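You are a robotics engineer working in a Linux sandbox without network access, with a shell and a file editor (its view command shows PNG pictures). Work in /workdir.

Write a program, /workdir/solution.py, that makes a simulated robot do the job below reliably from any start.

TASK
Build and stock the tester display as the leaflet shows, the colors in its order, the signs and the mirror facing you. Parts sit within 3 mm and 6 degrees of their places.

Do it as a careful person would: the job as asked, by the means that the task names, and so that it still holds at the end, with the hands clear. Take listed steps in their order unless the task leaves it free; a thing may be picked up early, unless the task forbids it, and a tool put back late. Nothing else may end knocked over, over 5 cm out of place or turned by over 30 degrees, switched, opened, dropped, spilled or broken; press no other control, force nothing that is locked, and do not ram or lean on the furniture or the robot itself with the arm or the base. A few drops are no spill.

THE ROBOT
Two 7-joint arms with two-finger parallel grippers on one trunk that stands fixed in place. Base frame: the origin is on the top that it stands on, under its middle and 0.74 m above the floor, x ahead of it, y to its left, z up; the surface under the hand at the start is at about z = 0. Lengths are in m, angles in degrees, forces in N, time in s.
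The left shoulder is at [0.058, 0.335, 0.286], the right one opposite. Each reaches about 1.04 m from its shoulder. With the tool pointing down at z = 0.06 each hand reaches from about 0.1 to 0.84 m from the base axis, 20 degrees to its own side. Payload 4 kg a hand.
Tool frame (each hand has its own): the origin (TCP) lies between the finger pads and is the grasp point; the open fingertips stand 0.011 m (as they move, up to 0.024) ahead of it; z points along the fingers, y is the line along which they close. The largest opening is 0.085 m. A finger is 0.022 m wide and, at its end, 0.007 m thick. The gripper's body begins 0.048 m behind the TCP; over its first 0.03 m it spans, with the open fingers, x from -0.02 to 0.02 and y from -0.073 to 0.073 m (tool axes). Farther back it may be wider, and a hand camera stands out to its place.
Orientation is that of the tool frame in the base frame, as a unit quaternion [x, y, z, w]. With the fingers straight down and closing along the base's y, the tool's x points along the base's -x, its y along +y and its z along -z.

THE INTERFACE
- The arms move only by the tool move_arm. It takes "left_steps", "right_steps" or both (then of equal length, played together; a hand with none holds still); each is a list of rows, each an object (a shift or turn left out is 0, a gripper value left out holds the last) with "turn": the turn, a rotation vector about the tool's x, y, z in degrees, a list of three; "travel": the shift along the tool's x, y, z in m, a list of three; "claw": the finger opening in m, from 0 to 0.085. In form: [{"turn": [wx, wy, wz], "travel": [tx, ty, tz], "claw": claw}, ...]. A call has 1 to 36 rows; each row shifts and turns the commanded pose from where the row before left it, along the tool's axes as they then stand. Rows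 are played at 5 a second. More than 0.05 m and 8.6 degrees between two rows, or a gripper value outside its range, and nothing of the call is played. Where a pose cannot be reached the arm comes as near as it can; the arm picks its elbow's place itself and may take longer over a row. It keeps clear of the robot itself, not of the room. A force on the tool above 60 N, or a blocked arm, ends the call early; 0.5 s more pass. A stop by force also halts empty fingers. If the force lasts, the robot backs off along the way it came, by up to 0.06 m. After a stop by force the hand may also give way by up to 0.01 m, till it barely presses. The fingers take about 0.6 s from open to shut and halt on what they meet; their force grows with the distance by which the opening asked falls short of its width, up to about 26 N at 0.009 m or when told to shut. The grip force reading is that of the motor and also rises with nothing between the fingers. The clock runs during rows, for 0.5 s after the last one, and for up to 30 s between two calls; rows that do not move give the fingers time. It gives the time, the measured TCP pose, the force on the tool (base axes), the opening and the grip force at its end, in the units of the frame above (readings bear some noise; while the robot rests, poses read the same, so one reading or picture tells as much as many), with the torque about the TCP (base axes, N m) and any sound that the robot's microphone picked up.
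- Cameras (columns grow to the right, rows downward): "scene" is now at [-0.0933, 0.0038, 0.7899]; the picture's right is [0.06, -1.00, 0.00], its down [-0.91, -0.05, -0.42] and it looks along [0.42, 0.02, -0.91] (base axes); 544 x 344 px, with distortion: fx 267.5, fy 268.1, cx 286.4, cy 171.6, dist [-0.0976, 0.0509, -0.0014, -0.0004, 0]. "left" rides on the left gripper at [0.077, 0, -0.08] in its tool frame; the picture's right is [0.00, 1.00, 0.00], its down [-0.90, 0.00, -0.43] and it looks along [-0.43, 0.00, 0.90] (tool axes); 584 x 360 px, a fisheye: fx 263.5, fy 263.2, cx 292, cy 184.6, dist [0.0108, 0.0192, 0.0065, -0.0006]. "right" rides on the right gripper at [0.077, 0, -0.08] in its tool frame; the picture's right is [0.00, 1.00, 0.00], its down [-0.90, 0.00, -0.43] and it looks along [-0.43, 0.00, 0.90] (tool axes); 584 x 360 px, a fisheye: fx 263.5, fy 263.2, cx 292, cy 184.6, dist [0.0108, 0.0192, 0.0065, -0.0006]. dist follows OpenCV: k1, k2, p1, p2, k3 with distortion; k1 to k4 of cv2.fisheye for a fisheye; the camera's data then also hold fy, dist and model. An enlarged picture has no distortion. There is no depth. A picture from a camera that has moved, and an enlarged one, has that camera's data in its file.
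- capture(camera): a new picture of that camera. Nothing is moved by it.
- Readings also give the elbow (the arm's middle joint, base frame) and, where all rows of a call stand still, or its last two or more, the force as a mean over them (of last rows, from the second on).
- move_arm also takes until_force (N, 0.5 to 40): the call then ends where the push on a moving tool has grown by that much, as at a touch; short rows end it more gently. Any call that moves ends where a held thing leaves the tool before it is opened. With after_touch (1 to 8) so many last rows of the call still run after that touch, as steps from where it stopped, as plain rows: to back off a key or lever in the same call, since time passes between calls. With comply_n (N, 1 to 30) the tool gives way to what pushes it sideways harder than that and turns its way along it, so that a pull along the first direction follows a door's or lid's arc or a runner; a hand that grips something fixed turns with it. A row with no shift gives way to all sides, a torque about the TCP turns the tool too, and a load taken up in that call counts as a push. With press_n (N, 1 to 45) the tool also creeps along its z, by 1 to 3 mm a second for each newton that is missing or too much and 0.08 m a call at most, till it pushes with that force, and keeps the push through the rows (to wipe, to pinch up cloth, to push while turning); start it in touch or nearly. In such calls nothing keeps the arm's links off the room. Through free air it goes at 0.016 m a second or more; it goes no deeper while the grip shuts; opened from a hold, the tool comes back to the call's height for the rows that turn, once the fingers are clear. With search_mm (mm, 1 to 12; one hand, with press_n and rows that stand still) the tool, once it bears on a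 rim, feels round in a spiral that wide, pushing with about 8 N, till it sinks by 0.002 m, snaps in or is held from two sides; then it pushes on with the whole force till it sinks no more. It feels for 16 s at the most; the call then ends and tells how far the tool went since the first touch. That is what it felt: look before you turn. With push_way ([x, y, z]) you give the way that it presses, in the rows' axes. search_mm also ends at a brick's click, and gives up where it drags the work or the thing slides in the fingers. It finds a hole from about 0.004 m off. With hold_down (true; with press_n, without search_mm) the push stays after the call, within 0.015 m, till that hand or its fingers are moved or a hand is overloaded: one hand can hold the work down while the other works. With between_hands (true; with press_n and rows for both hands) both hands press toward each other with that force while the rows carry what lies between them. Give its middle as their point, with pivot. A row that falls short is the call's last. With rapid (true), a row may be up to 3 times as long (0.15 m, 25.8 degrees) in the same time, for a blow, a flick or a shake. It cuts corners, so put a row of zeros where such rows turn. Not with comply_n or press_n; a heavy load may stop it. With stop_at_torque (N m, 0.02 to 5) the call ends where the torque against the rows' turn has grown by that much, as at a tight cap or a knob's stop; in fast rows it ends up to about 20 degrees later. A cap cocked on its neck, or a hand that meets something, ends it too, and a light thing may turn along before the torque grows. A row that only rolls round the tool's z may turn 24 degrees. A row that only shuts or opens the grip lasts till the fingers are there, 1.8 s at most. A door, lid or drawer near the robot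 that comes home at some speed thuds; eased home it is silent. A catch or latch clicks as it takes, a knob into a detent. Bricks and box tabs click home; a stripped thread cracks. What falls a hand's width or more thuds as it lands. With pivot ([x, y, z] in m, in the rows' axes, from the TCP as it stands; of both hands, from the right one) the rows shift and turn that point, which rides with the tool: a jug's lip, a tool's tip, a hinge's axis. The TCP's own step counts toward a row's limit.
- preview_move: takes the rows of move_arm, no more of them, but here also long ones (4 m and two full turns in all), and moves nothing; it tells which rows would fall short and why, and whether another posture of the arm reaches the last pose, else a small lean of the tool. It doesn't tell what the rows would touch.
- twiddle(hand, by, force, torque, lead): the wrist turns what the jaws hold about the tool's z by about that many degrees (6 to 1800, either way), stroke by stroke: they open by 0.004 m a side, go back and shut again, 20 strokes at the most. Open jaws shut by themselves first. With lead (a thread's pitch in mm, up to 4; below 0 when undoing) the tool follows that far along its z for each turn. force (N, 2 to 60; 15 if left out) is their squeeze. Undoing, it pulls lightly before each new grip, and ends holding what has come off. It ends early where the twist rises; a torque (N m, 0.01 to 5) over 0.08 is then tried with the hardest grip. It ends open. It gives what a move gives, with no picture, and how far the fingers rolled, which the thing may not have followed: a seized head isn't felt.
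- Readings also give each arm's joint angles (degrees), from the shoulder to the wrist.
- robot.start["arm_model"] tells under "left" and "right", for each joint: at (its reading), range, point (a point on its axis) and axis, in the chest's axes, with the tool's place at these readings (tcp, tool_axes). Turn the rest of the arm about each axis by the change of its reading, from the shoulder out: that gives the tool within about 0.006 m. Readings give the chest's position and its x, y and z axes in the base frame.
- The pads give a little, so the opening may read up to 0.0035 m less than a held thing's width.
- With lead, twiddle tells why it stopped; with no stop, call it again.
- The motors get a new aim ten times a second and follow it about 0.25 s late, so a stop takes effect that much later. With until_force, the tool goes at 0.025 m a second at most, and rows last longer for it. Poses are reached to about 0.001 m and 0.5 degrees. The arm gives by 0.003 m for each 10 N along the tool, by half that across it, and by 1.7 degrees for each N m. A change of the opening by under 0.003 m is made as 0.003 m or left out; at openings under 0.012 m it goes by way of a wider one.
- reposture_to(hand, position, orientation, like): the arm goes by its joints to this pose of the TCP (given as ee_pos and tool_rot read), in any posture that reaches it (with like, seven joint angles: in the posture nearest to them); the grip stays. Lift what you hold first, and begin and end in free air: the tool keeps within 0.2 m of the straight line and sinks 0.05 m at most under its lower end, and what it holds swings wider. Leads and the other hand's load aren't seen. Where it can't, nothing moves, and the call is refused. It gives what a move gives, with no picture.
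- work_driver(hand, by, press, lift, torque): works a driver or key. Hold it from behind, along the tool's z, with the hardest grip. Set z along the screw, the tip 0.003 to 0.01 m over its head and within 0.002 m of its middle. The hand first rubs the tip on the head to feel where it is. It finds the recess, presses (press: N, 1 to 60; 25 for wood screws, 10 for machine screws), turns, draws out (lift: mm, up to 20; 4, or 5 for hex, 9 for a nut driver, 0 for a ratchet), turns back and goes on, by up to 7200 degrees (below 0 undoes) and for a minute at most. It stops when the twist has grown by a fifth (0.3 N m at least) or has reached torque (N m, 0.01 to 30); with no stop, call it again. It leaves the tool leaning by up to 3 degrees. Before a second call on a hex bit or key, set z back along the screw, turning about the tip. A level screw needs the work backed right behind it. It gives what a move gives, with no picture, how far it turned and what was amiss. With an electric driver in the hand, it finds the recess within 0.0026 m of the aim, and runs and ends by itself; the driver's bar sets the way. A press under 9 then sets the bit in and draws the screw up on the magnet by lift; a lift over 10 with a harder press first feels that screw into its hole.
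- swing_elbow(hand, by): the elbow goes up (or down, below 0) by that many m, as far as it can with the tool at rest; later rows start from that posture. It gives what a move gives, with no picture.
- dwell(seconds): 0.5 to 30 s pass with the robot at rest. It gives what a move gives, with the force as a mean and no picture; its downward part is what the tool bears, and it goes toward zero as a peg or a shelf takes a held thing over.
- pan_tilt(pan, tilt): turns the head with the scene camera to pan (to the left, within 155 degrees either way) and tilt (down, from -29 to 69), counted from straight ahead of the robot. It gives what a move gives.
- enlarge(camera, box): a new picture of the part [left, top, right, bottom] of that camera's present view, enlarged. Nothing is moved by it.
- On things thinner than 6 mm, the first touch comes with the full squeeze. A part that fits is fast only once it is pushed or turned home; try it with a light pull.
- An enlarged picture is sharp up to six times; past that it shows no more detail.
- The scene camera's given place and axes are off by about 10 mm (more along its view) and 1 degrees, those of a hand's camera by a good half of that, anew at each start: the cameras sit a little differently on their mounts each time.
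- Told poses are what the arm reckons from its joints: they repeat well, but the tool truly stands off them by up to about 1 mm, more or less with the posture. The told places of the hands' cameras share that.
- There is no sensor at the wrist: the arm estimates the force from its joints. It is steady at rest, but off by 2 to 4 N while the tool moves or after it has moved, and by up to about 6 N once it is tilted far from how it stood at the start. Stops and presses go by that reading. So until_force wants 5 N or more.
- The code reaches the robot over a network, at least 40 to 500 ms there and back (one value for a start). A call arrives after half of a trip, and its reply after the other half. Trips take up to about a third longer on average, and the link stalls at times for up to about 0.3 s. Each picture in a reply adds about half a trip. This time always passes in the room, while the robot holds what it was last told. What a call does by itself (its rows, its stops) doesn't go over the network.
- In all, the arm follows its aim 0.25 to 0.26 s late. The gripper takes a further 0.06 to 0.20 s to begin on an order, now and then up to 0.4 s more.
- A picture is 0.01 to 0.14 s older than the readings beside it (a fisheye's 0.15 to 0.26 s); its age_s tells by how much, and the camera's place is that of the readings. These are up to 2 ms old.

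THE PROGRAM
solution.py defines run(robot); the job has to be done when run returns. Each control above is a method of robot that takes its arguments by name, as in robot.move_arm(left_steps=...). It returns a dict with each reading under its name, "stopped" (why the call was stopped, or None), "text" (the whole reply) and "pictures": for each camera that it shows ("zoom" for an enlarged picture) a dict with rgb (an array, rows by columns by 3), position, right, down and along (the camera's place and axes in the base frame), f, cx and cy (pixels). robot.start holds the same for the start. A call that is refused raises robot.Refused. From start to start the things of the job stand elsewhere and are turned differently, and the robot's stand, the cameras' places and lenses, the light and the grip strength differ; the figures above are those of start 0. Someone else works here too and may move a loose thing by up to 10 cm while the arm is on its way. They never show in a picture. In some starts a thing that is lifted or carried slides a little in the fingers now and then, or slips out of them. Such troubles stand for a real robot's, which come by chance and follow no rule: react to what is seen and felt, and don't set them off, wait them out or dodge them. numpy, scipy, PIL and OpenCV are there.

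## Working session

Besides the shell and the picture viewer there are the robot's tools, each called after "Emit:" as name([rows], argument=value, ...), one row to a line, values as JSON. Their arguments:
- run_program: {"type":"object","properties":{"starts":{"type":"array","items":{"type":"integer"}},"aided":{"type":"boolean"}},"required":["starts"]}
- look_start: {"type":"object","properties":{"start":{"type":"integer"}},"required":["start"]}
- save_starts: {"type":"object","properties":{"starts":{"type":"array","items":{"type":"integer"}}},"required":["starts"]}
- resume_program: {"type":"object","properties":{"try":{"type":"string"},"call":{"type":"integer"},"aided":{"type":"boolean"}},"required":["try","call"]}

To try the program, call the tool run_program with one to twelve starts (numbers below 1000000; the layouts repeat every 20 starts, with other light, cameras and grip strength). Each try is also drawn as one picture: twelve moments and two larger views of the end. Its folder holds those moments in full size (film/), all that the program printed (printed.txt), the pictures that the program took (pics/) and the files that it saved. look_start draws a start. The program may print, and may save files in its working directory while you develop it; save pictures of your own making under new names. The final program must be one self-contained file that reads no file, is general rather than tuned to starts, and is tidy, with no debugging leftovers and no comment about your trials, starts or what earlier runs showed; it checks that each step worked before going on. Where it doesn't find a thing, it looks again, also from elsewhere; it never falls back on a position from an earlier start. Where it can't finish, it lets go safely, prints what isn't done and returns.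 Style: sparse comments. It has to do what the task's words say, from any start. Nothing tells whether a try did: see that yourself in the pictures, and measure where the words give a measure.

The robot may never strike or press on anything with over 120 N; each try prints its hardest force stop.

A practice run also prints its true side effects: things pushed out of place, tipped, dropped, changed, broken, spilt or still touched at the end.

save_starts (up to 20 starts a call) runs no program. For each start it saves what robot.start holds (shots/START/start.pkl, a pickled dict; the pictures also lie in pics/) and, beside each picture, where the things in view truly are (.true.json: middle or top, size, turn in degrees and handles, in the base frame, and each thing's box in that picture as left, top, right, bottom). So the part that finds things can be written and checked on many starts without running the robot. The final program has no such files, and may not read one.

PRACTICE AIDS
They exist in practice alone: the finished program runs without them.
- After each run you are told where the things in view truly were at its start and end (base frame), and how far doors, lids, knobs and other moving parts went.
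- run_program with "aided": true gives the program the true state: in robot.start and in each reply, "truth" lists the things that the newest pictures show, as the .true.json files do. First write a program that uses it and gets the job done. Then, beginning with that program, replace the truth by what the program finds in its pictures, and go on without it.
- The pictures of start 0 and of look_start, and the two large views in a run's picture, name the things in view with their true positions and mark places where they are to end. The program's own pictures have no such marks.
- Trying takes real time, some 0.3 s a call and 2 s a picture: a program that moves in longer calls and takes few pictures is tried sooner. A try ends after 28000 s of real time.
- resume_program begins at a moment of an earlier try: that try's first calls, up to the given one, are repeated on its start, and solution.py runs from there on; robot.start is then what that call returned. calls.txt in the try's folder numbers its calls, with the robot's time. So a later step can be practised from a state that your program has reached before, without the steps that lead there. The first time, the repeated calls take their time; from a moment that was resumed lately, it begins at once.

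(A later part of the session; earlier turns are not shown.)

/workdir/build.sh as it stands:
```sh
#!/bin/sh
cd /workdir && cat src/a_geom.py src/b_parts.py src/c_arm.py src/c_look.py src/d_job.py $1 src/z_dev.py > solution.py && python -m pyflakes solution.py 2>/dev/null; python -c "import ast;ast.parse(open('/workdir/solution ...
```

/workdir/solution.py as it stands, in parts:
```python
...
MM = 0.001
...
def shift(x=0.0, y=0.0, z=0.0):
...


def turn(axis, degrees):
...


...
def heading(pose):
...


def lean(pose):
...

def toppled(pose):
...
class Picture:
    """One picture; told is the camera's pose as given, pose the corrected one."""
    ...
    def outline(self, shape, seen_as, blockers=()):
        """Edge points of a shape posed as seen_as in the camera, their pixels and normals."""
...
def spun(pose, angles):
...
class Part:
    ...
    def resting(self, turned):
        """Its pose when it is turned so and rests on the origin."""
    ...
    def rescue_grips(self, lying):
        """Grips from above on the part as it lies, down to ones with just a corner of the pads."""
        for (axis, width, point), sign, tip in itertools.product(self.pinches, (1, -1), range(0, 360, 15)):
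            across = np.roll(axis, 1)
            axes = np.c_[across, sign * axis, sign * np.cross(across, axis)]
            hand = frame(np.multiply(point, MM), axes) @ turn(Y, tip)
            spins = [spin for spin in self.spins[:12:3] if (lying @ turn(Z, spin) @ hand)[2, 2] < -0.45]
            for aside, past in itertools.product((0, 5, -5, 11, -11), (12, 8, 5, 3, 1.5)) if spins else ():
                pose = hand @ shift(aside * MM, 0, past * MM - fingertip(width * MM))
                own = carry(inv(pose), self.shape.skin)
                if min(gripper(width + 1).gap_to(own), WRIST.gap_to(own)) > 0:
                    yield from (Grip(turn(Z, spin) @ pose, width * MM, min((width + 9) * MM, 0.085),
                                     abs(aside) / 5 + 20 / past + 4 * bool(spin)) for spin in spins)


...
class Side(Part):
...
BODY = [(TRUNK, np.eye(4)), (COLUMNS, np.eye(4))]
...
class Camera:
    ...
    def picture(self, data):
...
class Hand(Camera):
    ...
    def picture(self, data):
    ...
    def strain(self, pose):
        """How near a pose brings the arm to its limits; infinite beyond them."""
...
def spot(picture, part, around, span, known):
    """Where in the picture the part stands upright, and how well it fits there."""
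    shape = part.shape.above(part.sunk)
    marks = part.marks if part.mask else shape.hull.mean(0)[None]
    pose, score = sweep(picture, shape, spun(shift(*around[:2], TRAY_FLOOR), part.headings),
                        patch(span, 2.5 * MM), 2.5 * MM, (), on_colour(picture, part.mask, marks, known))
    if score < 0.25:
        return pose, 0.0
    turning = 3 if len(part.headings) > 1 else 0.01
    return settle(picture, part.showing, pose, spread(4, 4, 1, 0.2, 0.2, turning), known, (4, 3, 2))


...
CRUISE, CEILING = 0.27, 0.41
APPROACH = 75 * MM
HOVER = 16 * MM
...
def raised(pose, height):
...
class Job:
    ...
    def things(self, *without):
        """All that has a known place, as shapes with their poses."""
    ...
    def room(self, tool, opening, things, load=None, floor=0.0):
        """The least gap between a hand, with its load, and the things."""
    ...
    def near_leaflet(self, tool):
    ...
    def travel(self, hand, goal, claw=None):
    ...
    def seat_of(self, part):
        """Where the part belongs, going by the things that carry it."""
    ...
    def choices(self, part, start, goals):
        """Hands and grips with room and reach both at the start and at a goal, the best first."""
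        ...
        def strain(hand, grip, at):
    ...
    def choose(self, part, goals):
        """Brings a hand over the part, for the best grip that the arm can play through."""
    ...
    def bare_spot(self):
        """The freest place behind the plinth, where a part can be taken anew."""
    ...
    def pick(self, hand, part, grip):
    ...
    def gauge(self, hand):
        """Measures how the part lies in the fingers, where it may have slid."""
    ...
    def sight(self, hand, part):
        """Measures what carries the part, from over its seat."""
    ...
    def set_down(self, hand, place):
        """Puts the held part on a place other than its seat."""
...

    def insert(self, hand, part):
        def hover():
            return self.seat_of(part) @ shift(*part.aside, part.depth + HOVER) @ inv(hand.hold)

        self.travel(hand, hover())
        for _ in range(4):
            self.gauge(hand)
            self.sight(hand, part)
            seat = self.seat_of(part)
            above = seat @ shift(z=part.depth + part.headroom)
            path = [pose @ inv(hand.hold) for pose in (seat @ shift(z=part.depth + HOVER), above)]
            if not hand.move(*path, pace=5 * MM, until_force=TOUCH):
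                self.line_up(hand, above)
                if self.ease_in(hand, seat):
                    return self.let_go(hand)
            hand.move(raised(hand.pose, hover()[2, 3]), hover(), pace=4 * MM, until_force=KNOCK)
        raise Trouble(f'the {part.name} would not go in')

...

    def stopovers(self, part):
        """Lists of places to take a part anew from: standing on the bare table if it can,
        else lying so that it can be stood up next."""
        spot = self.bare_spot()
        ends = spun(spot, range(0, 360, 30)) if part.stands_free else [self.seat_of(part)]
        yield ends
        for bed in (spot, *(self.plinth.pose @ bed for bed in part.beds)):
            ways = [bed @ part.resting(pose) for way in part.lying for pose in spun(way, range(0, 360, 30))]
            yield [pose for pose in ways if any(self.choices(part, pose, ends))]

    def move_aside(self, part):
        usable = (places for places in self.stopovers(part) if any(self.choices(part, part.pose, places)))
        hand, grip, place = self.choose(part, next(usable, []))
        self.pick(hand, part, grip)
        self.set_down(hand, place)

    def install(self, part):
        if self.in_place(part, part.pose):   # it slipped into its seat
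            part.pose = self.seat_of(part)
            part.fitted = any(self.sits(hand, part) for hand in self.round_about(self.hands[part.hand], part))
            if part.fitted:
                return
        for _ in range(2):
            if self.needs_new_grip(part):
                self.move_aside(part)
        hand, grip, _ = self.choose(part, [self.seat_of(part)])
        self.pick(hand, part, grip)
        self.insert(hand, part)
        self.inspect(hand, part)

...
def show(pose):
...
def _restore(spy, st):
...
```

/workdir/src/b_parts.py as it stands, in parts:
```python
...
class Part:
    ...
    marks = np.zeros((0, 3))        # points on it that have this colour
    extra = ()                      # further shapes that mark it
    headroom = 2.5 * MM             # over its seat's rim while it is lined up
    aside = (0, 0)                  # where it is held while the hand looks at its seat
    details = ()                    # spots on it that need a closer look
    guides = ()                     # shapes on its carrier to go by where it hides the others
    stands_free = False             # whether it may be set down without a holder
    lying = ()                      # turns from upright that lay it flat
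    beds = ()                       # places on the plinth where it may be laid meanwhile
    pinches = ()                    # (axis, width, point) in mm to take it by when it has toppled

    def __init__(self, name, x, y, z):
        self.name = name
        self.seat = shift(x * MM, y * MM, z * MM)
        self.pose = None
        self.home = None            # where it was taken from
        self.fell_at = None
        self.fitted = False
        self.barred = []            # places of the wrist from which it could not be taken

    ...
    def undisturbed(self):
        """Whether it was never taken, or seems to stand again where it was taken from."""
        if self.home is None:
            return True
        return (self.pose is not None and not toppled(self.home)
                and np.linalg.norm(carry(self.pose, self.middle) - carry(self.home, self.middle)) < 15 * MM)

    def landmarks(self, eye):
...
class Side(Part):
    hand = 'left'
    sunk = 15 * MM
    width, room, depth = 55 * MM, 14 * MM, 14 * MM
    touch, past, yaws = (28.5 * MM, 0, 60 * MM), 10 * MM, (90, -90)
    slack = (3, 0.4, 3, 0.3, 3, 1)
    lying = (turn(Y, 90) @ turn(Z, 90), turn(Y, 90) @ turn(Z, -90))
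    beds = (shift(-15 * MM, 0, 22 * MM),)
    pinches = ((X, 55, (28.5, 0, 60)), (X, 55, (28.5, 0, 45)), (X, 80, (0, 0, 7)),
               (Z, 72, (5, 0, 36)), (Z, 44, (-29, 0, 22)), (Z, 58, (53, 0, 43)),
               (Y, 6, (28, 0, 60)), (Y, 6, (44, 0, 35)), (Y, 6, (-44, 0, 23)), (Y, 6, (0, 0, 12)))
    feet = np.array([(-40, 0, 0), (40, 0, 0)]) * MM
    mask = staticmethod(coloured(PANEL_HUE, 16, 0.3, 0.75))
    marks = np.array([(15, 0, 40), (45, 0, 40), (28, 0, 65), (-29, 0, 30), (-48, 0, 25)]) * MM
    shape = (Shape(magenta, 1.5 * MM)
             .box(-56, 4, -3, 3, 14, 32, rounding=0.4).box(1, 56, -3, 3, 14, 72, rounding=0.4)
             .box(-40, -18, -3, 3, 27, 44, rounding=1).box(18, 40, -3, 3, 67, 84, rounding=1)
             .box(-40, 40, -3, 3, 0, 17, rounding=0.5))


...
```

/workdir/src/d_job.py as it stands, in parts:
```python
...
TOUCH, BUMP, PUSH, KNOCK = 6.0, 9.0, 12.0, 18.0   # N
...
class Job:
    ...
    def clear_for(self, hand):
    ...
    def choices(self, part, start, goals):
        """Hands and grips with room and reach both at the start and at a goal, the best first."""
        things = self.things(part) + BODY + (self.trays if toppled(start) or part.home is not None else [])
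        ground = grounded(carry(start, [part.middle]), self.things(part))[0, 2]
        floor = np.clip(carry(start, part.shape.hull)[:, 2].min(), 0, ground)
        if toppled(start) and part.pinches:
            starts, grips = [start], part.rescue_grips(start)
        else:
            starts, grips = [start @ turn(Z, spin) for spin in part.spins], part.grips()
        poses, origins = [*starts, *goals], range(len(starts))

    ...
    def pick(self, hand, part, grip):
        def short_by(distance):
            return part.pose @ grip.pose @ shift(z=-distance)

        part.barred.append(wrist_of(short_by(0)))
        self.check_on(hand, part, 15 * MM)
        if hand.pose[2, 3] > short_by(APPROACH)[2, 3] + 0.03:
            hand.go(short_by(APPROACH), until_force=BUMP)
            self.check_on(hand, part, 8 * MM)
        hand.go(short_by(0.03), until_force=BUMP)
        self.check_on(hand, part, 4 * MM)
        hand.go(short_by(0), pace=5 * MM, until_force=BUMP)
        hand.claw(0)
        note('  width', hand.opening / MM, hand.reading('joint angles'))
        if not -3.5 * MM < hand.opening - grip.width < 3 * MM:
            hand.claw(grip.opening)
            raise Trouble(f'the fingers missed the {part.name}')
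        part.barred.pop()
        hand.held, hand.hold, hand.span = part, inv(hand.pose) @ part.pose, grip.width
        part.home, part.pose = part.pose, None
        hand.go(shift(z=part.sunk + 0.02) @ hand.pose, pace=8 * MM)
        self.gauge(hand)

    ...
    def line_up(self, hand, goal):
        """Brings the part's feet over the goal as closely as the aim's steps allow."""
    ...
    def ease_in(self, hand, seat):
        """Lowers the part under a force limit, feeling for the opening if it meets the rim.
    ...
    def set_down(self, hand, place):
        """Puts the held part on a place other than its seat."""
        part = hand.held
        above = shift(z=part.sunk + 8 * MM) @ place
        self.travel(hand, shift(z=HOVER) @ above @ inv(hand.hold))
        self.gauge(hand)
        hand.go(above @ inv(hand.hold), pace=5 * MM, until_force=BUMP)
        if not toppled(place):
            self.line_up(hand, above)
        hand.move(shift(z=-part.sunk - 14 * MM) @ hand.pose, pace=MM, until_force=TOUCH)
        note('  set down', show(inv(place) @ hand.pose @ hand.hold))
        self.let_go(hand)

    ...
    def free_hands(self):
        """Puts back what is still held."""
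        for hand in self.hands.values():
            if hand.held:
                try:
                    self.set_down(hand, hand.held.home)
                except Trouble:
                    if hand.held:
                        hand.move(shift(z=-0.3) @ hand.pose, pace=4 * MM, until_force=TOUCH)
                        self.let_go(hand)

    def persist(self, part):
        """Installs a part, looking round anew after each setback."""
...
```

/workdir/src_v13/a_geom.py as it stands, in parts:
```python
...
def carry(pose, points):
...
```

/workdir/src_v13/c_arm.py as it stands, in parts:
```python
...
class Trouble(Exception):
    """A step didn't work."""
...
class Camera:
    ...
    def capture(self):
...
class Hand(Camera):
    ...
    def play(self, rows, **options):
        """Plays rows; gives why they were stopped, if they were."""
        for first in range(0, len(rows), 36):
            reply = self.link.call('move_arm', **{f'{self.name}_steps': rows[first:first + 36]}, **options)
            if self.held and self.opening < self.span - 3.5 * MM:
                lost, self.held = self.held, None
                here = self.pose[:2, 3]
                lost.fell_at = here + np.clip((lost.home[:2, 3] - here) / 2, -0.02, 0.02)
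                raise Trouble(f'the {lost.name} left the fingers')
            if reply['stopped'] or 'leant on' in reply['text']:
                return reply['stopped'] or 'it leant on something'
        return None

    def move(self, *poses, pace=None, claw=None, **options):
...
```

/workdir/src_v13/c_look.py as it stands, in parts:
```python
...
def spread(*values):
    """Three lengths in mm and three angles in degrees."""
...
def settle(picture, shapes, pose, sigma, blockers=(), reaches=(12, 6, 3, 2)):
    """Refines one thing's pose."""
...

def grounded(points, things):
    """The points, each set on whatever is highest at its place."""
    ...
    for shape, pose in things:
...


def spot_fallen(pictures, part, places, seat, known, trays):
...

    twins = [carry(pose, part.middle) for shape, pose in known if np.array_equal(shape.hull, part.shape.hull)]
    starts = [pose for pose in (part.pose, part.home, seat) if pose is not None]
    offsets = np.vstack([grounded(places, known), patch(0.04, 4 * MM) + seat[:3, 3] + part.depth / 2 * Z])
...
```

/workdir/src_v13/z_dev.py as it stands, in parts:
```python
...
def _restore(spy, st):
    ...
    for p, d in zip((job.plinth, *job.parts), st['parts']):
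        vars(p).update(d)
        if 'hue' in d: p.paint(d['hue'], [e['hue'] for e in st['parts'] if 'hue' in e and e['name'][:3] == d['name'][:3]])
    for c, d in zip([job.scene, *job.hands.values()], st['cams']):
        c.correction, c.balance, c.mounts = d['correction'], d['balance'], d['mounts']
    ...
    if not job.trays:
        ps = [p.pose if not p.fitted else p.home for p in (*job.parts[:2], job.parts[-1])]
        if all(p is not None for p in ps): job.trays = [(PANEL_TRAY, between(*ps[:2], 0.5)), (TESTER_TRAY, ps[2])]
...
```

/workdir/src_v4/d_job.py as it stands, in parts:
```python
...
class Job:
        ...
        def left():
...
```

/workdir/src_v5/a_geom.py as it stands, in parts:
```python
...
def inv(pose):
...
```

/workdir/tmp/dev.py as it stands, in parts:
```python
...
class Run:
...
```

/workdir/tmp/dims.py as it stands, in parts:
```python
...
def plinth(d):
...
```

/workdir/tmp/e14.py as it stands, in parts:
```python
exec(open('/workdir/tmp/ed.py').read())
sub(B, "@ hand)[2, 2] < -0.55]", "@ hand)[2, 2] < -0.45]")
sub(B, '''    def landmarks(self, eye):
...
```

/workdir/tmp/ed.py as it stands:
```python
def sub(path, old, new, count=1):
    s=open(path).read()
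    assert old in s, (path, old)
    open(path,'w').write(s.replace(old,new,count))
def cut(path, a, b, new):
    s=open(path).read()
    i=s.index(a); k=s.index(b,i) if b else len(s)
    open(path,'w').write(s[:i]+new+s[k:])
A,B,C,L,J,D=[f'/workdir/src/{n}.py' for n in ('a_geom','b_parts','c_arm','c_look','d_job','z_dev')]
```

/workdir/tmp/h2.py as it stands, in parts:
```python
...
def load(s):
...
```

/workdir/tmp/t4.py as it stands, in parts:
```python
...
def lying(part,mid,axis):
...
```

View /workdir/tmp/a.png

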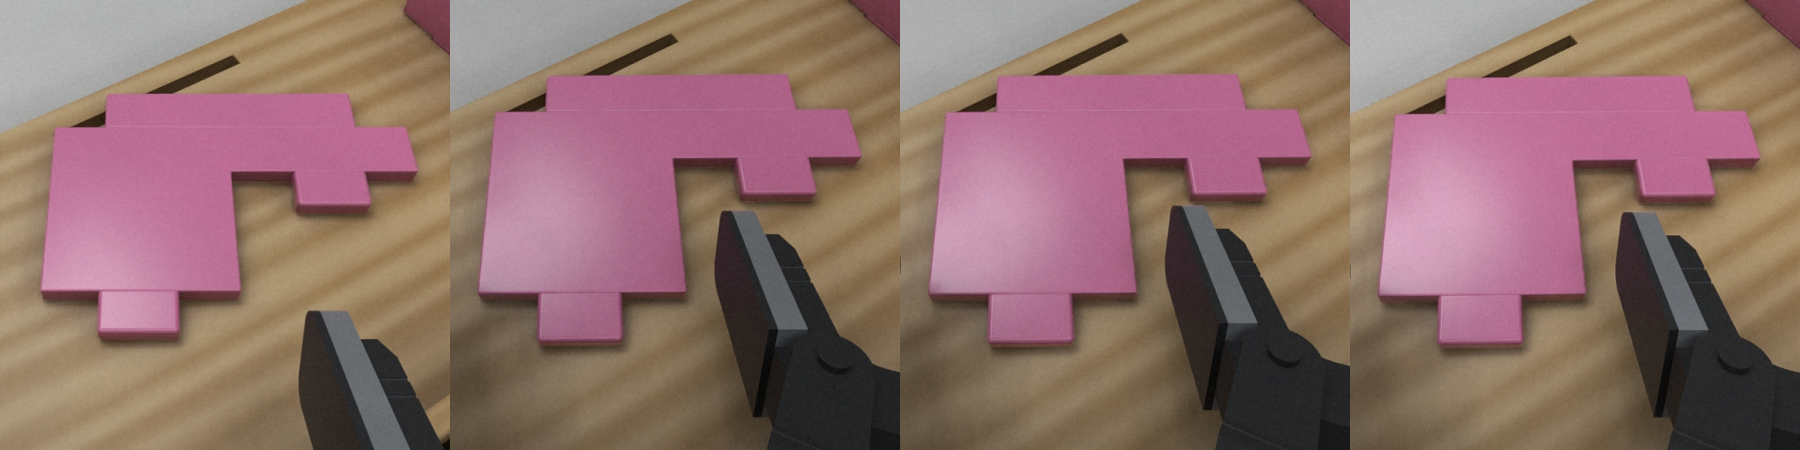

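```bash
cd /workdir && nproc && python - <<'E'
exec(open('/workdir/tmp/ed.py').read())
sub(B, "@ hand)[2, 2] < -0.45]", "@ hand)[2, 2] < -0.55]")
E
cat > tmp/w9.py <<'E'
exec(open('/workdir/tmp/dev.py').read())
import multiprocessing as mp
runs={}
for d in sorted(glob.glob('runs/0[23]*')):
    if os.path.exists(d+'/states.pkl') and 'RESUME=' not in open(d+'/solution.py').read():
        st=pickle.load(open(d+'/states.pkl','rb'))
        if len(st)>3 and all(p['pose'] is not None for p in st[min(st)]['parts']): runs[int(d.split('start')[1])%20]=st[min(st)]
def case(a):
    lay,si,wi=a
    class R: Refused=RuntimeError; start={}
    job=_restore(R(),runs[lay])
    part=job.parts[si]; part.home=part.pose
    if si: job.parts[0].pose=job.seat_of(job.parts[0]); job.parts[0].fitted=True
    seat=job.seat_of(part); way=part.lying[wi]; things=job.things(part)+BODY+job.trays
    flat=part.resting(way)
    # which (hand, grip) work at the seat
    good=[]
    for g in part.rescue_grips(flat):
        end=seat@g.pose
        if 180-lean(end)>80 or job.room(flat@g.pose,g.width,[])<MM: continue
        hs=[h for h in job.hands.values() if max(h.strain(end),h.strain(raised(end,CRUISE)))<np.inf]
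        if hs and not job.near_leaflet(end):
            gap=job.room(end,g.width+8*MM,things)
            if gap>MM: good.append((g,hs,gap))
    out=[]
    for bed in (job.plinth.pose@shift(0.16,0.0),job.plinth.pose@part.beds[0]):
        n=0
        for p in spun(way,range(0,360,30)):
            pose=bed@part.resting(p)
            n+=any(not job.near_leaflet(t:=pose@g.pose) and any(max(h.strain(t),h.strain(raised(t,CRUISE)))<np.inf for h in hs)
                   and min(job.room(t@shift(z=-b),o,things) for b,o in ((0,g.width),(0,g.opening),(APPROACH,g.opening)))>MM for g,hs,_ in good)
        out.append(n)
    return len(good),*out
if __name__=='__main__':
    cases=[(l,s,w) for l in sorted(runs) for s in (0,1) for w in (0,1)]
    with mp.Pool(os.cpu_count()) as pool: res=pool.map(case,cases,1)
    print('layout: (grips good at seat, headings behind, headings on plinth) for left +,-; right +,-',[round(w[2,1]) for w in Side.lying])
    for i in range(0,len(cases),4): print(cases[i][0],res[i:i+4])
E
OMP_NUM_THREADS=1 OPENBLAS_NUM_THREADS=1 timeout 570 python tmp/w9.py
```

```text
2
layout: (grips good at seat, headings behind, headings on plinth) for left +,-; right +,- [1, -1]
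0 [(4, 5, 7), (2, 4, 7), (2, 3, 6), (1, 1, 3)]
1 [(2, 2, 5), (2, 1, 10), (2, 1, 8), (1, 1, 3)]
2 [(3, 4, 9), (2, 3, 10), (2, 2, 8), (1, 1, 3)]
3 [(2, 2, 3), (2, 4, 7), (2, 3, 6), (1, 1, 3)]
4 [(2, 3, 3), (2, 4, 7), (2, 3, 5), (2, 3, 7)]
5 [(2, 2, 3), (2, 4, 5), (2, 3, 6), (1, 1, 3)]
6 [(4, 5, 7), (2, 4, 7), (2, 3, 6), (0, 0, 0)]
7 [(3, 3, 8), (2, 2, 9), (2, 2, 7), (1, 1, 4)]
8 [(3, 4, 10), (2, 3, 8), (2, 2, 6), (1, 1, 2)]
9 [(2, 2, 3), (2, 4, 7), (2, 2, 5), (1, 1, 2)]
10 [(0, 0, 0), (2, 4, 5), (0, 0, 0), (1, 1, 3)]
11 [(2, 2, 3), (2, 1, 8), (2, 1, 6), (1, 1, 2)]
12 [(2, 2, 3), (2, 4, 7), (2, 2, 5), (2, 3, 7)]
13 [(0, 0, 0), (1, 2, 3), (1, 0, 1), (0, 0, 0)]
14 [(3, 4, 5), (2, 4, 6), (2, 2, 5), (1, 1, 2)]
15 [(0, 0, 0), (0, 0, 0), (1, 2, 5), (0, 0, 0)]
16 [(1, 3, 5), (2, 4, 5), (0, 0, 0), (0, 0, 0)]
17 [(4, 5, 8), (2, 4, 7), (2, 4, 6), (2, 2, 7)]
18 [(2, 2, 4), (2, 4, 4), (2, 3, 6), (1, 1, 3)]
19 [(2, 2, 3), (2, 4, 6), (2, 2, 5), (1, 1, 2)]
```

```bash
cd /workdir && python - <<'E'
exec(open('/workdir/tmp/ed.py').read())
cut(J,'    def stopovers(self, part):','    def install(self, part):','''    def stopovers(self, part):
        """Lists of places to take a part anew from: standing, on the bare table or else either way
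        round in its seat, and failing that lying so that it can be stood up next."""
        spot = self.bare_spot()
        ends = spun(spot, range(0, 360, 30)) if part.stands_free else spun(self.seat_of(part), (0, 180))
        yield ends
        for bed in (spot, *(self.plinth.pose @ bed for bed in part.beds)):
            ways = [bed @ part.resting(pose) for way in part.lying for pose in spun(way, range(0, 360, 30))]
            yield [pose for pose in ways if any(self.choices(part, pose, ends))]

    def move_aside(self, part):
        usable = (places for places in self.stopovers(part) if any(self.choices(part, part.pose, places)))
        hand, grip, place = self.choose(part, next(usable, []))
        self.pick(hand, part, grip)
        if part.stands_free or toppled(place):
            self.set_down(hand, place)
        else:
            self.insert(hand, part, heading(inv(self.seat_of(part)) @ place))

''')
cut(J,'    def insert(self, hand, part):','            path = [pose @ inv(hand.hold)','''    def insert(self, hand, part, spin=0):
        def hover():
            return self.seat_of(part) @ shift(*part.aside, part.depth + HOVER) @ turn(Z, spin) @ inv(hand.hold)

        self.travel(hand, hover())
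        for _ in range(4):
            self.gauge(hand)
            self.sight(hand, part)
            seat = self.seat_of(part) @ turn(Z, spin)
            above = seat @ shift(z=part.depth + part.headroom)
''')
sub(J,'''            return self.seat_of(part) @ shift(*part.aside, part.depth + HOVER) @ turn(Z, spin) @ inv(hand.hold)
''','''            over = self.seat_of(part) @ shift(*part.aside, part.depth + HOVER)
            return over @ turn(Z, spin) @ inv(hand.hold)
''')
sub(L,'''    if score < 0.25:
        return pose, 0.0
''','''    whole, in_sight = (len(picture.outline(shape, inv(picture.pose) @ pose, hiding)[0])
                       for hiding in ((), known))
    if score < 0.25 or in_sight < whole / 3:
        return pose, 0.0
''')
E
cat > tmp/w9.py <<'E'
exec(open('/workdir/tmp/dev.py').read())
import multiprocessing as mp
runs={}
for d in sorted(glob.glob('runs/0[23]*')):
    if os.path.exists(d+'/states.pkl') and 'RESUME=' not in open(d+'/solution.py').read():
        st=pickle.load(open(d+'/states.pkl','rb'))
        if len(st)>3 and all(p['pose'] is not None for p in st[min(st)]['parts']): runs[int(d.split('start')[1])%20]=st[min(st)]
def case(a):
    lay,si,wi=a
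    class R: Refused=RuntimeError; start={}
    job=_restore(R(),runs[lay])
    part=job.parts[si]; part.home=part.pose
    if si: job.parts[0].pose=job.seat_of(job.parts[0]); job.parts[0].fitted=True
    seat=job.seat_of(part); way=part.lying[wi]; things=job.things(part)+BODY+job.trays
    flat=part.resting(way); out=[]
    back=next(job.choices(part,seat@turn(Z,180),[seat]),None)
    grips=[g for g in part.rescue_grips(flat) if 180-lean(seat@g.pose)<80 and job.room(flat@g.pose,g.width,[])>MM]
    for goal in spun(seat,(0,180)):
        good=[]
        for g in grips:
            end=goal@g.pose
            hs=[h for h in job.hands.values() if max(h.strain(end),h.strain(raised(end,CRUISE)))<np.inf]
            if hs and not job.near_leaflet(end):
                gap=job.room(end,g.width+8*MM,things)
                if gap>MM: good.append((g,hs,gap))
        n=0
        for bed in (job.plinth.pose@shift(0.16,0.0),job.plinth.pose@part.beds[0]):
            for p in spun(way,range(0,360,30)):
                pose=bed@part.resting(p)
                n+=any(not job.near_leaflet(t:=pose@g.pose) and any(max(h.strain(t),h.strain(raised(t,CRUISE)))<np.inf for h in hs)
                       and min(job.room(t@shift(z=-b),o,things) for b,o in ((0,g.width),(0,g.opening),(APPROACH,g.opening)))>MM for g,hs,_ in good)
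        out.append(n)
    return *out, back[0].name[0]+str(round(180-lean(back[1]@back[2].pose))) if back else None
if __name__=='__main__':
    cases=[(l,s,w) for l in sorted(runs) for s in (0,1) for w in (0,1)]
    with mp.Pool(os.cpu_count()) as pool: res=pool.map(case,cases,1)
    for i in range(0,len(cases),4): print(cases[i][0],res[i:i+4])
E
OMP_NUM_THREADS=1 OPENBLAS_NUM_THREADS=1 timeout 570 python tmp/w9.py
```

```text
0 [(12, 12, 'l0'), (11, 18, 'l0'), (9, 0, 'l30'), (4, 11, 'l30')]
1 [(7, 13, 'l10'), (11, 15, 'l10'), (9, 0, 'r10'), (4, 14, 'r10')]
2 [(13, 13, 'l10'), (13, 15, 'l10'), (10, 0, 'r10'), (4, 14, 'r10')]
3 [(5, 12, 'l0'), (11, 4, 'l0'), (9, 0, 'l30'), (4, 11, 'l30')]
4 [(6, 18, 'l10'), (11, 0, 'l10'), (8, 0, 'r10'), (10, 0, 'r10')]
5 [(5, 16, 'l10'), (9, 0, 'l10'), (9, 0, 'l20'), (4, 0, 'l20')]
6 [(12, 12, 'l0'), (11, 18, 'l0'), (9, 0, 'l30'), (0, 11, 'l30')]
7 [(11, 13, 'l0'), (11, 5, 'l0'), (9, 0, 'l20'), (5, 12, 'l20')]
8 [(14, 0, 'l30'), (11, 0, 'l30'), (8, 0, 'r10'), (3, 10, 'r10')]
9 [(5, 17, 'l10'), (11, 0, 'l10'), (7, 0, 'r10'), (3, 0, 'r10')]
10 [(0, 14, None), (9, 0, None), (0, 0, 'l10'), (4, 0, 'l10')]
11 [(5, 0, 'l10'), (9, 0, 'l10'), (7, 0, 'r10'), (3, 0, 'r10')]
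12 [(5, 17, 'l10'), (11, 0, 'l10'), (7, 0, 'r20'), (10, 0, 'r20')]
13 [(0, 4, None), (5, 0, None), (1, 0, 'r10'), (0, 0, 'r10')]
14 [(9, 17, 'l10'), (10, 0, 'l10'), (7, 0, 'r10'), (3, 0, 'r10')]
15 [(0, 4, 'l20'), (0, 0, 'l20'), (7, 0, 'r20'), (0, 0, 'r20')]
16 [(8, 18, None), (9, 15, None), (0, 0, 'l20'), (0, 0, 'l20')]
17 [(13, 12, 'l0'), (11, 18, 'l0'), (10, 8, 'l30'), (9, 11, 'l30')]
18 [(6, 14, 'l10'), (8, 0, 'l10'), (9, 0, 'l20'), (4, 0, 'l20')]
19 [(5, 18, 'l10'), (10, 0, 'l10'), (7, 0, 'l30'), (3, 0, 'l30')]
```

```bash
cd /workdir && python - <<'E'
s=open('tmp/w9.py').read()
s=s.replace("    back=next(job.choices(part,seat@turn(Z,180),[seat]),None)\n","")
s=s.replace("    for goal in spun(seat,(0,180)):\n        good=[]\n","    for goal in spun(part.home,(0,180)):\n        good=[]\n        if not any(job.choices(part,goal,[seat])):\n            out.append(None); continue\n")
s=s.replace("    return *out, back[0].name[0]+str(round(180-lean(back[1]@back[2].pose))) if back else None","    return tuple(out)")
open('tmp/w10.py','w').write(s)
E
OMP_NUM_THREADS=1 OPENBLAS_NUM_THREADS=1 timeout 570 python tmp/w10.py
```

```text
0 [(18, 5), (12, 18), (17, 0), (12, 18)]
1 [(13, 14), (15, 15), (12, 0), (0, 15)]
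2 [(19, 17), (15, 15), (18, 0), (14, 19)]
3 [(18, None), (12, None), (17, 15), (4, 18)]
4 [(19, 18), (6, 19), (18, 0), (7, 19)]
5 [(16, None), (11, None), (15, 18), (4, 16)]
6 [(18, 5), (12, 18), (17, 0), (18, 18)]
7 [(19, 16), (18, 18), (18, 0), (0, 18)]
8 [(19, 6), (6, 18), (18, 0), (0, 18)]
9 [(19, 18), (15, 19), (18, 0), (12, 19)]
10 [(15, None), (10, None), (14, None), (0, None)]
11 [(7, 13), (13, 11), (12, 0), (6, 14)]
12 [(19, 17), (6, 19), (18, 0), (12, 19)]
13 [(17, None), (7, None), (16, 0), (5, 17)]
14 [(19, 13), (14, 19), (18, 0), (18, 19)]
15 [(18, None), (11, None), (17, 11), (4, 0)]
16 [(16, None), (17, None), (15, 0), (7, 16)]
17 [(18, 16), (12, 18), (17, 0), (12, 18)]
18 [(12, None), (9, None), (11, 13), (6, 12)]
19 [(19, 6), (7, 19), (18, 0), (0, 19)]
```

```bash
cd /workdir && python - <<'E'
exec(open('/workdir/tmp/ed.py').read())
cut(J,'    def stopovers(self, part):','    def install(self, part):','''    def move_aside(self, part):
        """Stands a part on the bare table or, either way round, in its holder;
        or lays it on the table so that it can be stood up next."""
        spot, seat = self.bare_spot(), self.seat_of(part)
        if part.stands_free:
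            places = spun(spot, range(0, 360, 30))
        else:
            places = [pose for pose in spun(part.homes[0], (0, 180)) if any(self.choices(part, pose, [seat]))]
        if not any(self.choices(part, part.pose, places)):
            ways = [spot @ part.resting(pose) for way in part.lying for pose in spun(way, range(0, 360, 30))]
            places = [pose for pose in ways if any(self.choices(part, pose, places or [seat]))]
        hand, grip, place = self.choose(part, places)
        self.pick(hand, part, grip)
        self.set_down(hand, place)

''')
old=open('/workdir/src_v13/d_job.py').read()
a=old.index('    def insert(self, hand, part):'); b=old.index('            path = [pose @ inv(hand.hold)')
cut(J,'    def insert(self, hand, part, spin=0):','            path = [pose @ inv(hand.hold)',old[a:b])
sub(B,'''    beds = ()                       # places on the plinth where it may be laid meanwhile
''','')
sub(B,'''    beds = (shift(-15 * MM, 0, 22 * MM),)
''','')
sub(B,'''        self.home = None            # where it was taken from
''','''        self.homes = []             # where it was taken from, each time
''')
sub(B,'''        if self.home is None:
            return True
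        return (self.pose is not None and not toppled(self.home)
                and np.linalg.norm(carry(self.pose, self.middle) - carry(self.home, self.middle)) < 15 * MM)
''','''        return all(self.pose is not None and not toppled(home)
                   and np.linalg.norm(carry(self.pose, self.middle) - carry(home, self.middle)) < 15 * MM
                   for home in self.homes[-1:])
''')
sub(C,'lost.home[:2, 3]','lost.homes[-1][:2, 3]')
sub(L,'(part.pose, part.home, seat)','(part.pose, *part.homes, seat)')
sub(J,'or part.home is not None else []','or part.homes else []')
sub(J,'''        part.home, part.pose = part.pose, None
''','''        part.homes.append(part.pose)
        part.pose = None
''')
sub(J,'hand.held.home)','hand.held.homes[-1])')
sub(J,'''        if not toppled(place):
            self.line_up(hand, above)
        hand.move(shift(z=-part.sunk - 14 * MM) @ hand.pose, pace=MM, until_force=TOUCH)
''','''        if toppled(place):
            hand.move(shift(z=-part.sunk - 14 * MM) @ hand.pose, pace=MM, until_force=TOUCH)
        else:
            self.line_up(hand, above)
            if not self.ease_in(hand, place):
                raise Trouble(f'the {part.name} could not be set down')
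''')
sub(D,'''        vars(p).update(d)
''','''        vars(p).update(d)
        if 'homes' not in d: p.homes = [] if d['home'] is None else [d['home']]
''')
sub(D,"else p.home for p in","else p.homes[0] for p in")
E
grep -n "\.home\b" src/*.py; diff src/d_job.py src_v13/d_job.py
```

```text
317d316
<         """Seeks the part as one that may lie anyhow; an undisturbed one every other time as upright."""
321,322c320,321
<         upright = part.undisturbed and attempt % 2
<         found = ((not upright and last is not None and self.seek(part, last))
---
>         disturbed = attempt > 1 or part.home is not None
>         found = ((disturbed and last is not None and self.seek(part, last))
361c360
<         things = self.things(part) + BODY + (self.trays if toppled(start) or part.homes else [])
---
>         things = self.things(part) + BODY + (self.trays if toppled(start) or part.home is not None else [])
466,467c465
<         part.homes.append(part.pose)
<         part.pose = None
---
>         part.home, part.pose = part.pose, None
559,561c557
<         if toppled(place):
<             hand.move(shift(z=-part.sunk - 14 * MM) @ hand.pose, pace=MM, until_force=TOUCH)
<         else:
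---
>         if not toppled(place):
563,564c559
<             if not self.ease_in(hand, place):
<                 raise Trouble(f'the {part.name} could not be set down')
---
>         hand.move(shift(z=-part.sunk - 14 * MM) @ hand.pose, pace=MM, until_force=TOUCH)
648,654c643,645
<         """Stands a part on the bare table or, either way round, in its holder;
<         or lays it on the table so that it can be stood up next."""
<         spot, seat = self.bare_spot(), self.seat_of(part)
<         if part.stands_free:
<             places = spun(spot, range(0, 360, 30))
<         else:
<             places = [pose for pose in spun(part.homes[0], (0, 180)) if any(self.choices(part, pose, [seat]))]
---
>         """Stands a part on the bare table, or lays it there so that it can be stood up next."""
>         spot = self.bare_spot()
>         places = spun(spot, range(0, 360, 30)) if part.stands_free else [self.seat_of(part)]
656,657c647,648
<             ways = [spot @ part.resting(pose) for way in part.lying for pose in spun(way, range(0, 360, 30))]
<             places = [pose for pose in ways if any(self.choices(part, pose, places or [seat]))]
---
>             ways = [spot @ part.resting(pose) for way in part.lying for pose in spun(way, range(0, 360, 45))]
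>             places = [pose for pose in ways if any(self.choices(part, pose, places))]
681c672
<                     self.set_down(hand, hand.held.homes[-1])
---
>                     self.set_down(hand, hand.held.home)
700,703c691,693
<         """Installs all in order. What had to be left gets another go at the end of its step,
<         and a last one before the header is in the way."""
<         *steps, last = [list(step) * 2 for _, step in itertools.groupby(self.parts, type)]
<         for part in itertools.chain(*steps, self.parts[:-1], last):
---
>         """Installs all in order; what had to be left gets another go before the header is in the way."""
>         *rest, header = self.parts
>         for part in (*rest, *rest, header):
```

```bash
cd /workdir && python - <<'E'
exec(open('/workdir/tmp/ed.py').read())
sub(J,'''            places = [pose for pose in spun(part.homes[0], (0, 180)) if any(self.choices(part, pose, [seat]))]
''','''            holders = [pose for home in part.homes[:1] for pose in spun(home, (0, 180))]
            places = [seat, *(pose for pose in holders if any(self.choices(part, pose, [seat])))]
''')
sub(J,"places or [seat]))]","places))]")
E
cat > tmp/w11.py <<'E'
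exec(open('/workdir/tmp/dev.py').read())
worst={}
for d in sorted(glob.glob('runs/0[23]*')):
    if os.path.exists(d+'/states.pkl') and 'RESUME=' not in open(d+'/solution.py').read():
        st=pickle.load(open(d+'/states.pkl','rb'))
        if len(st)<3: continue
        class R: Refused=RuntimeError; start={}
        job=_restore(R(),st[min(st)])
        pic=Picture(job.scene.lens,job.scene.correction)
        for p in job.parts:
            if p.pose is None: continue
            sh=p.shape.above(p.sunk)
            w,s=(len(pic.outline(sh,inv(pic.pose)@p.pose,h)[0]) for h in ((),job.things(p)))
            worst[p.name]=min(worst.get(p.name,(9,)),(round(s/w,2),d[5:]))
print(worst)
part=job.parts[1]
E
python tmp/w11.py
cat > tmp/w12.py <<'E'
exec(open('/workdir/tmp/dev.py').read())
r=Run('045_start11008')
job=r.job(269); part=job.parts[1]
for c in range(224,262):
    n,k,rep=r.log[c]
    if n=='enlarge' and k['camera']=='scene':
        p=job.scene.picture(rep['pictures']['zoom'])
        pose,share=spot(p,part,(0.288,-0.28),0.2,job.things(part)); print(c,share,show(pose))
E
python tmp/w12.py
```

```text
{'left side': (0.95, '035_start9010'), 'right side': (1.0, '020_start1000'), 'pot tier': (1.0, '020_start1000'), 'tester tier': (1.0, '020_start1000'), 'mirror': (1.0, '020_start1000'), 'tester 4': (1.0, '020_start1000'), 'tester 3': (1.0, '020_start1000'), 'tester 2': (1.0, '020_start1000'), 'tester 1': (1.0, '020_start1000'), 'pot 1': (0.84, '035_start9010'), 'pot 2': (1.0, '020_start1000'), 'small sign': (1.0, '020_start1000'), 'header sign': (1.0, '020_start1000'), 'pot 3': (1.0, '020_start1004')}
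229 0.6129032258064516 [ 437.85 -235.34    4.     -0.      0.    -23.93]
248 0.6129032258064516 [ 437.83 -235.37    4.     -0.      0.    -23.88]
249 0.0 [ 288. -280.    4.    0.    0.  -30.]
250 0.8666666666666667 [ 469.92 -250.25    3.84    0.     -0.    -24.73]
```

```bash
cd /workdir && python - <<'E'
exec(open('/workdir/tmp/ed.py').read())
cut(L,'    whole, in_sight = (len(','def grounded(','''    if score < 0.25:
        return pose, 0.0
    turning = 3 if len(part.headings) > 1 else 0.01
    pose, share = settle(picture, part.showing, pose, spread(4, 4, 1, 0.2, 0.2, turning), known, (4, 3, 2))
    whole, unhidden = (len(picture.outline(shape, inv(picture.pose) @ pose, hiding)[0]) for hiding in ((), known))
    return pose, share * unhidden / max(whole, 1)


''')
sub(L,'''    whole, unhidden = (len(picture.outline(shape, inv(picture.pose) @ pose, hiding)[0]) for hiding in ((), known))
''','''    seen_as = inv(picture.pose) @ pose
    whole, unhidden = (len(picture.outline(shape, seen_as, hiding)[0]) for hiding in ((), known))
''')
E
python tmp/w12.py
cat > tmp/x8.py <<'E'

RESUME=('fake11008',82)
def resumed(job):
    for h in job.hands.values():
        h.mounts=[]; h.capture()
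    side=job.parts[1]; left=job.hands['left']
    side.homes,side.pose,side.fell_at=[side.pose],None,left.pose[:2,3]
    job.persist(side)
    sign=job.parts[-2]
    ins=job.insert
    def once(hand,part):
        job.insert=ins
        raise Trouble('staged')
    job.insert=once
    job.persist(sign)
    job.clear_for(None)
E
./build.sh tmp/x8.py
```

```text
229 0.04009647271630992 [ 437.85 -235.34    4.     -0.      0.    -23.93]
248 0.04009647271630992 [ 437.83 -235.37    4.     -0.      0.    -23.88]
249 0.0 [ 288. -280.    4.    0.    0.  -30.]
250 0.010799584631360333 [ 469.92 -250.25    3.84    0.     -0.    -24.73]
```

Emit:
resume_program(try="044_start11008", call=82)

```text
start 11008: the program ran to its end; ended at 780 s after 176 calls; force stops 0; side effects: none; picture: runs/046_start11008/film.png
truly, at the start (base frame, m): stepped side middle [0.247, 0.247, 0.046], turned -99.0 degrees; stepped side middle [0.374, 0.227, 0.046], turned -99.0 degrees; pot tier middle [0.335, 0.395, 0.012], turned -9.0 degrees; tester tier middle [0.322, 0.313, 0.012], turned -9.0 degrees; header sign middle [0.404, -0.294, 0.109], turned -88.0 degrees; small sign middle [0.341, -0.242, 0.025], turned -88.0 degrees; round mirror middle [0.346, -0.357, 0.043], turned -88.0 degrees; tester middle [0.285, -0.325, 0.043], turned -88.0 degrees; tester middle [0.281, -0.221, 0.043], turned -88.0 degrees; tester middle [0.287, -0.377, 0.043], turned -88.0 degrees; tester middle [0.283, -0.273, 0.043], turned -88.0 degrees; scrub pot middle [0.219, -0.302, 0.02], turned -88.0 degrees; scrub pot middle [0.222, -0.374, 0.02], turned -88.0 degrees; scrub pot middle [0.031, -0.195, 0.016], turned 145.0 degrees; tester tray middle [0.309, -0.298, 0.025], turned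 -88.0 degrees; display leaflet middle [0.597, 0.284, 0.133], turned -89.0 degrees
truly, at the end (base frame, m): stepped side middle [0.288, 0.115, 0.05], turned -90.0 degrees; stepped side middle [0.409, 0.412, 0.022], turned -99.0 degrees; pot tier middle [0.335, 0.395, 0.012], turned -9.0 degrees; tester tier middle [0.322, 0.313, 0.012], turned -9.0 degrees; header sign middle [0.404, -0.294, 0.109], turned -88.0 degrees; small sign middle [0.22, 0.01, 0.029], turned -90.0 degrees; round mirror middle [0.346, -0.357, 0.043], turned -88.0 degrees; tester middle [0.285, -0.325, 0.043], turned -88.0 degrees; tester middle [0.28, -0.221, 0.043], turned -88.0 degrees; tester middle [0.287, -0.377, 0.043], turned -88.0 degrees; tester middle [0.283, -0.273, 0.043], turned -88.0 degrees; scrub pot middle [0.219, -0.302, 0.02], turned -88.0 degrees; scrub pot middle [0.222, -0.374, 0.02], turned -88.0 degrees; scrub pot middle [0.031, -0.195, 0.016], turned 145.0 degrees; tester tray middle [0.309, -0.298, 0.025], turned -88.0 degrees; display panel tray middle [0.324, 0.321, 0.009], turned -99.0 degrees
Setback: the right side is out of reach.
Setback: the right side is out of reach.
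Setback: the right side is out of reach.
Setback: the right side is out of reach.
Setback: the right side is out of reach.
Setback: staged.
END wall 1785 cpu 1244
```

```bash
cd /workdir && cut -c1-200 runs/046_start11008/notes.txt | head -60
```

```text
== install ['right side'] after call 84 log 2 wall 10 cpu 0 sim 146
  display 0.83 [0.99 1.01 0.   0.   0.   0.  ]
   [7] ['heard: thud']
  reposture right [ -82.8  -13.6 -110.3   99.2  -13.    76.4  155.3] [290.07 -20.83 297.51  95.93 137.   -12.63]
  tray 0.0 [ 0.  0. -0. -0. -0. -0.]
  tray 0.76 [-1.6  -0.41 -0.18 -0.   -0.01 -0.09]
  sought 0.0 [ 400.82 -220.92   48.29] lean 66.5 [-0.2  0.9  0.4]
  found tester 4 0.94 [ 281.64 -274.15    3.96   -0.02    0.04    0.  ]
  found tester 2 0.89 [ 279.95 -222.04    3.88   -0.02    0.01    0.  ]
  found pot 3 0.83 [  31.18 -193.92    3.56   -0.01    0.02   -0.  ]
  found header sign 1.0 [ 402.04 -295.83    4.     -0.04    0.02    3.27]
  found mirror 0.83 [ 344.64 -357.22    3.85   -0.      0.07    1.71]
  found tester 3 0.9 [ 285.68 -377.37    3.76    0.02   -0.06   -0.  ]
  found tester 1 0.93 [ 283.82 -325.35    3.87   -0.01   -0.01   -0.  ]
  found pot 1 1.0 [ 217.7  -301.62    4.26   -0.01   -0.01    0.  ]
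  found pot 2 0.96 [ 220.15 -373.67    4.26   -0.      0.     -0.  ]
  found pot tier 0.89 [334.71 394.89   4.84   0.05   0.02 -98.86]
  found tester tier 1.0 [321.88 312.88   5.2    0.03   0.04 -98.84]
  glimpse 1.0 [ 471.99 -250.24   40.03]
  tray 0.0 [ 0.  0. -0. -0. -0. -0.]
  tray 0.75 [ 0.94  0.52 -0.6   0.   -0.01 -0.03]
  sought 0.76 [ 403.86 -321.06   51.33] lean 117.1 [ 0.05 -0.89 -0.46]
TROUBLE the right side is out of reach
  display 0.83 [0.99 1.01 0.   0.   0.   0.  ]
  tray 0.0 [ 0.  0. -0. -0. -0. -0.]
  tray 0.86 [ 0.45 -0.47 -0.38 -0.   -0.02 -0.04]
  sought 0.82 [ 403.79 -319.52   50.79] lean 115.7 [ 0.03 -0.9  -0.43]
  reposture right [-48.3  55.6 -90.8  74.   37.4 106.4 106.8] [ 360.   -450.    320.     90.    155.88   -0.  ]
TROUBLE the right side is out of reach
  display 0.83 [0.99 1.01 0.   0.   0.   0.  ]
  tray 0.0 [ 0.  0. -0. -0. -0. -0.]
  tray 0.89 [ 0.05  0.37 -0.25  0.   -0.01 -0.01]
  sought 0.8 [ 403.61 -319.55   51.96] lean 117.2 [ 0.04 -0.89 -0.46]
TROUBLE the right side is out of reach
  display 0.83 [0.99 1.01 0.   0.   0.   0.  ]
  tray 0.0 [ 0.  0. -0. -0. -0. -0.]
  tray 0.89 [ 0.1  -0.07 -0.25 -0.   -0.01 -0.03]
  sought 0.77 [ 403.55 -318.93   52.2 ] lean 117.2 [ 0.03 -0.89 -0.46]
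TROUBLE the right side is out of reach
  display 0.83 [0.99 1.01 0.   0.   0.   0.  ]
  tray 0.0 [ 0.  0. -0. -0. -0. -0.]
  tray 0.88 [-0.18 -0.08 -0.18  0.   -0.01 -0.  ]
  sought 0.82 [ 403.68 -319.3    51.17] lean 118.0 [ 0.04 -0.88 -0.47]
TROUBLE the right side is out of reach
== install ['small sign'] after call 195 log 113 wall 1617 cpu 1232 sim 643
  grip right yaw 3 0 lean 0 0 w 0.07 [-3.    0.   17.33] [-17.  39. -51. 135.  61.  34. 101.] [ 34.  43. -46. 119.  49.  40.  67.]
  look 0 0.84 [ 340.7  -241.22    4.32    0.02    0.12    1.76]
  look 0 0.98 [ 340.59 -241.67    4.8     0.02    0.25    1.91]
  look 0 0.99 [ 340.66 -241.58    4.61   -0.      0.13    1.91]
  width 69.9 [-18.1  40.2 -49.6 133.5  61.4  34.  101.3]
  hold 0.89 [-0.04  0.35  0.49 -0.58 -0.38 -0.28]
TROUBLE staged
  hold 0.91 [ 0.08  0.08 -0.11  0.18 -0.02  0.18]
  line [ 0.26  0.06  0.02  0.05 -0.17  0.11] [0 0 0 0 1 0] 0.15
  line [ 0.03 -0.04  0.08  0.07  0.75 -0.01] [0 0 0 0 0 0] 0.04
   [134] stopped: stopped in row 23 (right hand): the force on the tool changed by as mu
  down 6.0 [-0.38 -0.35 -0.22  0.19  0.75 -0.01] [0.3 0.9 0.4]
  set down [-0.38 -0.35 -0.22  0.19  0.75 -0.01]
  display 0.83 [0.99 1.01 0.   0.   0.   0.  ]
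  found pot tier 0.9 [336.92 394.11   4.84   0.18  -0.08 -99.16]
```

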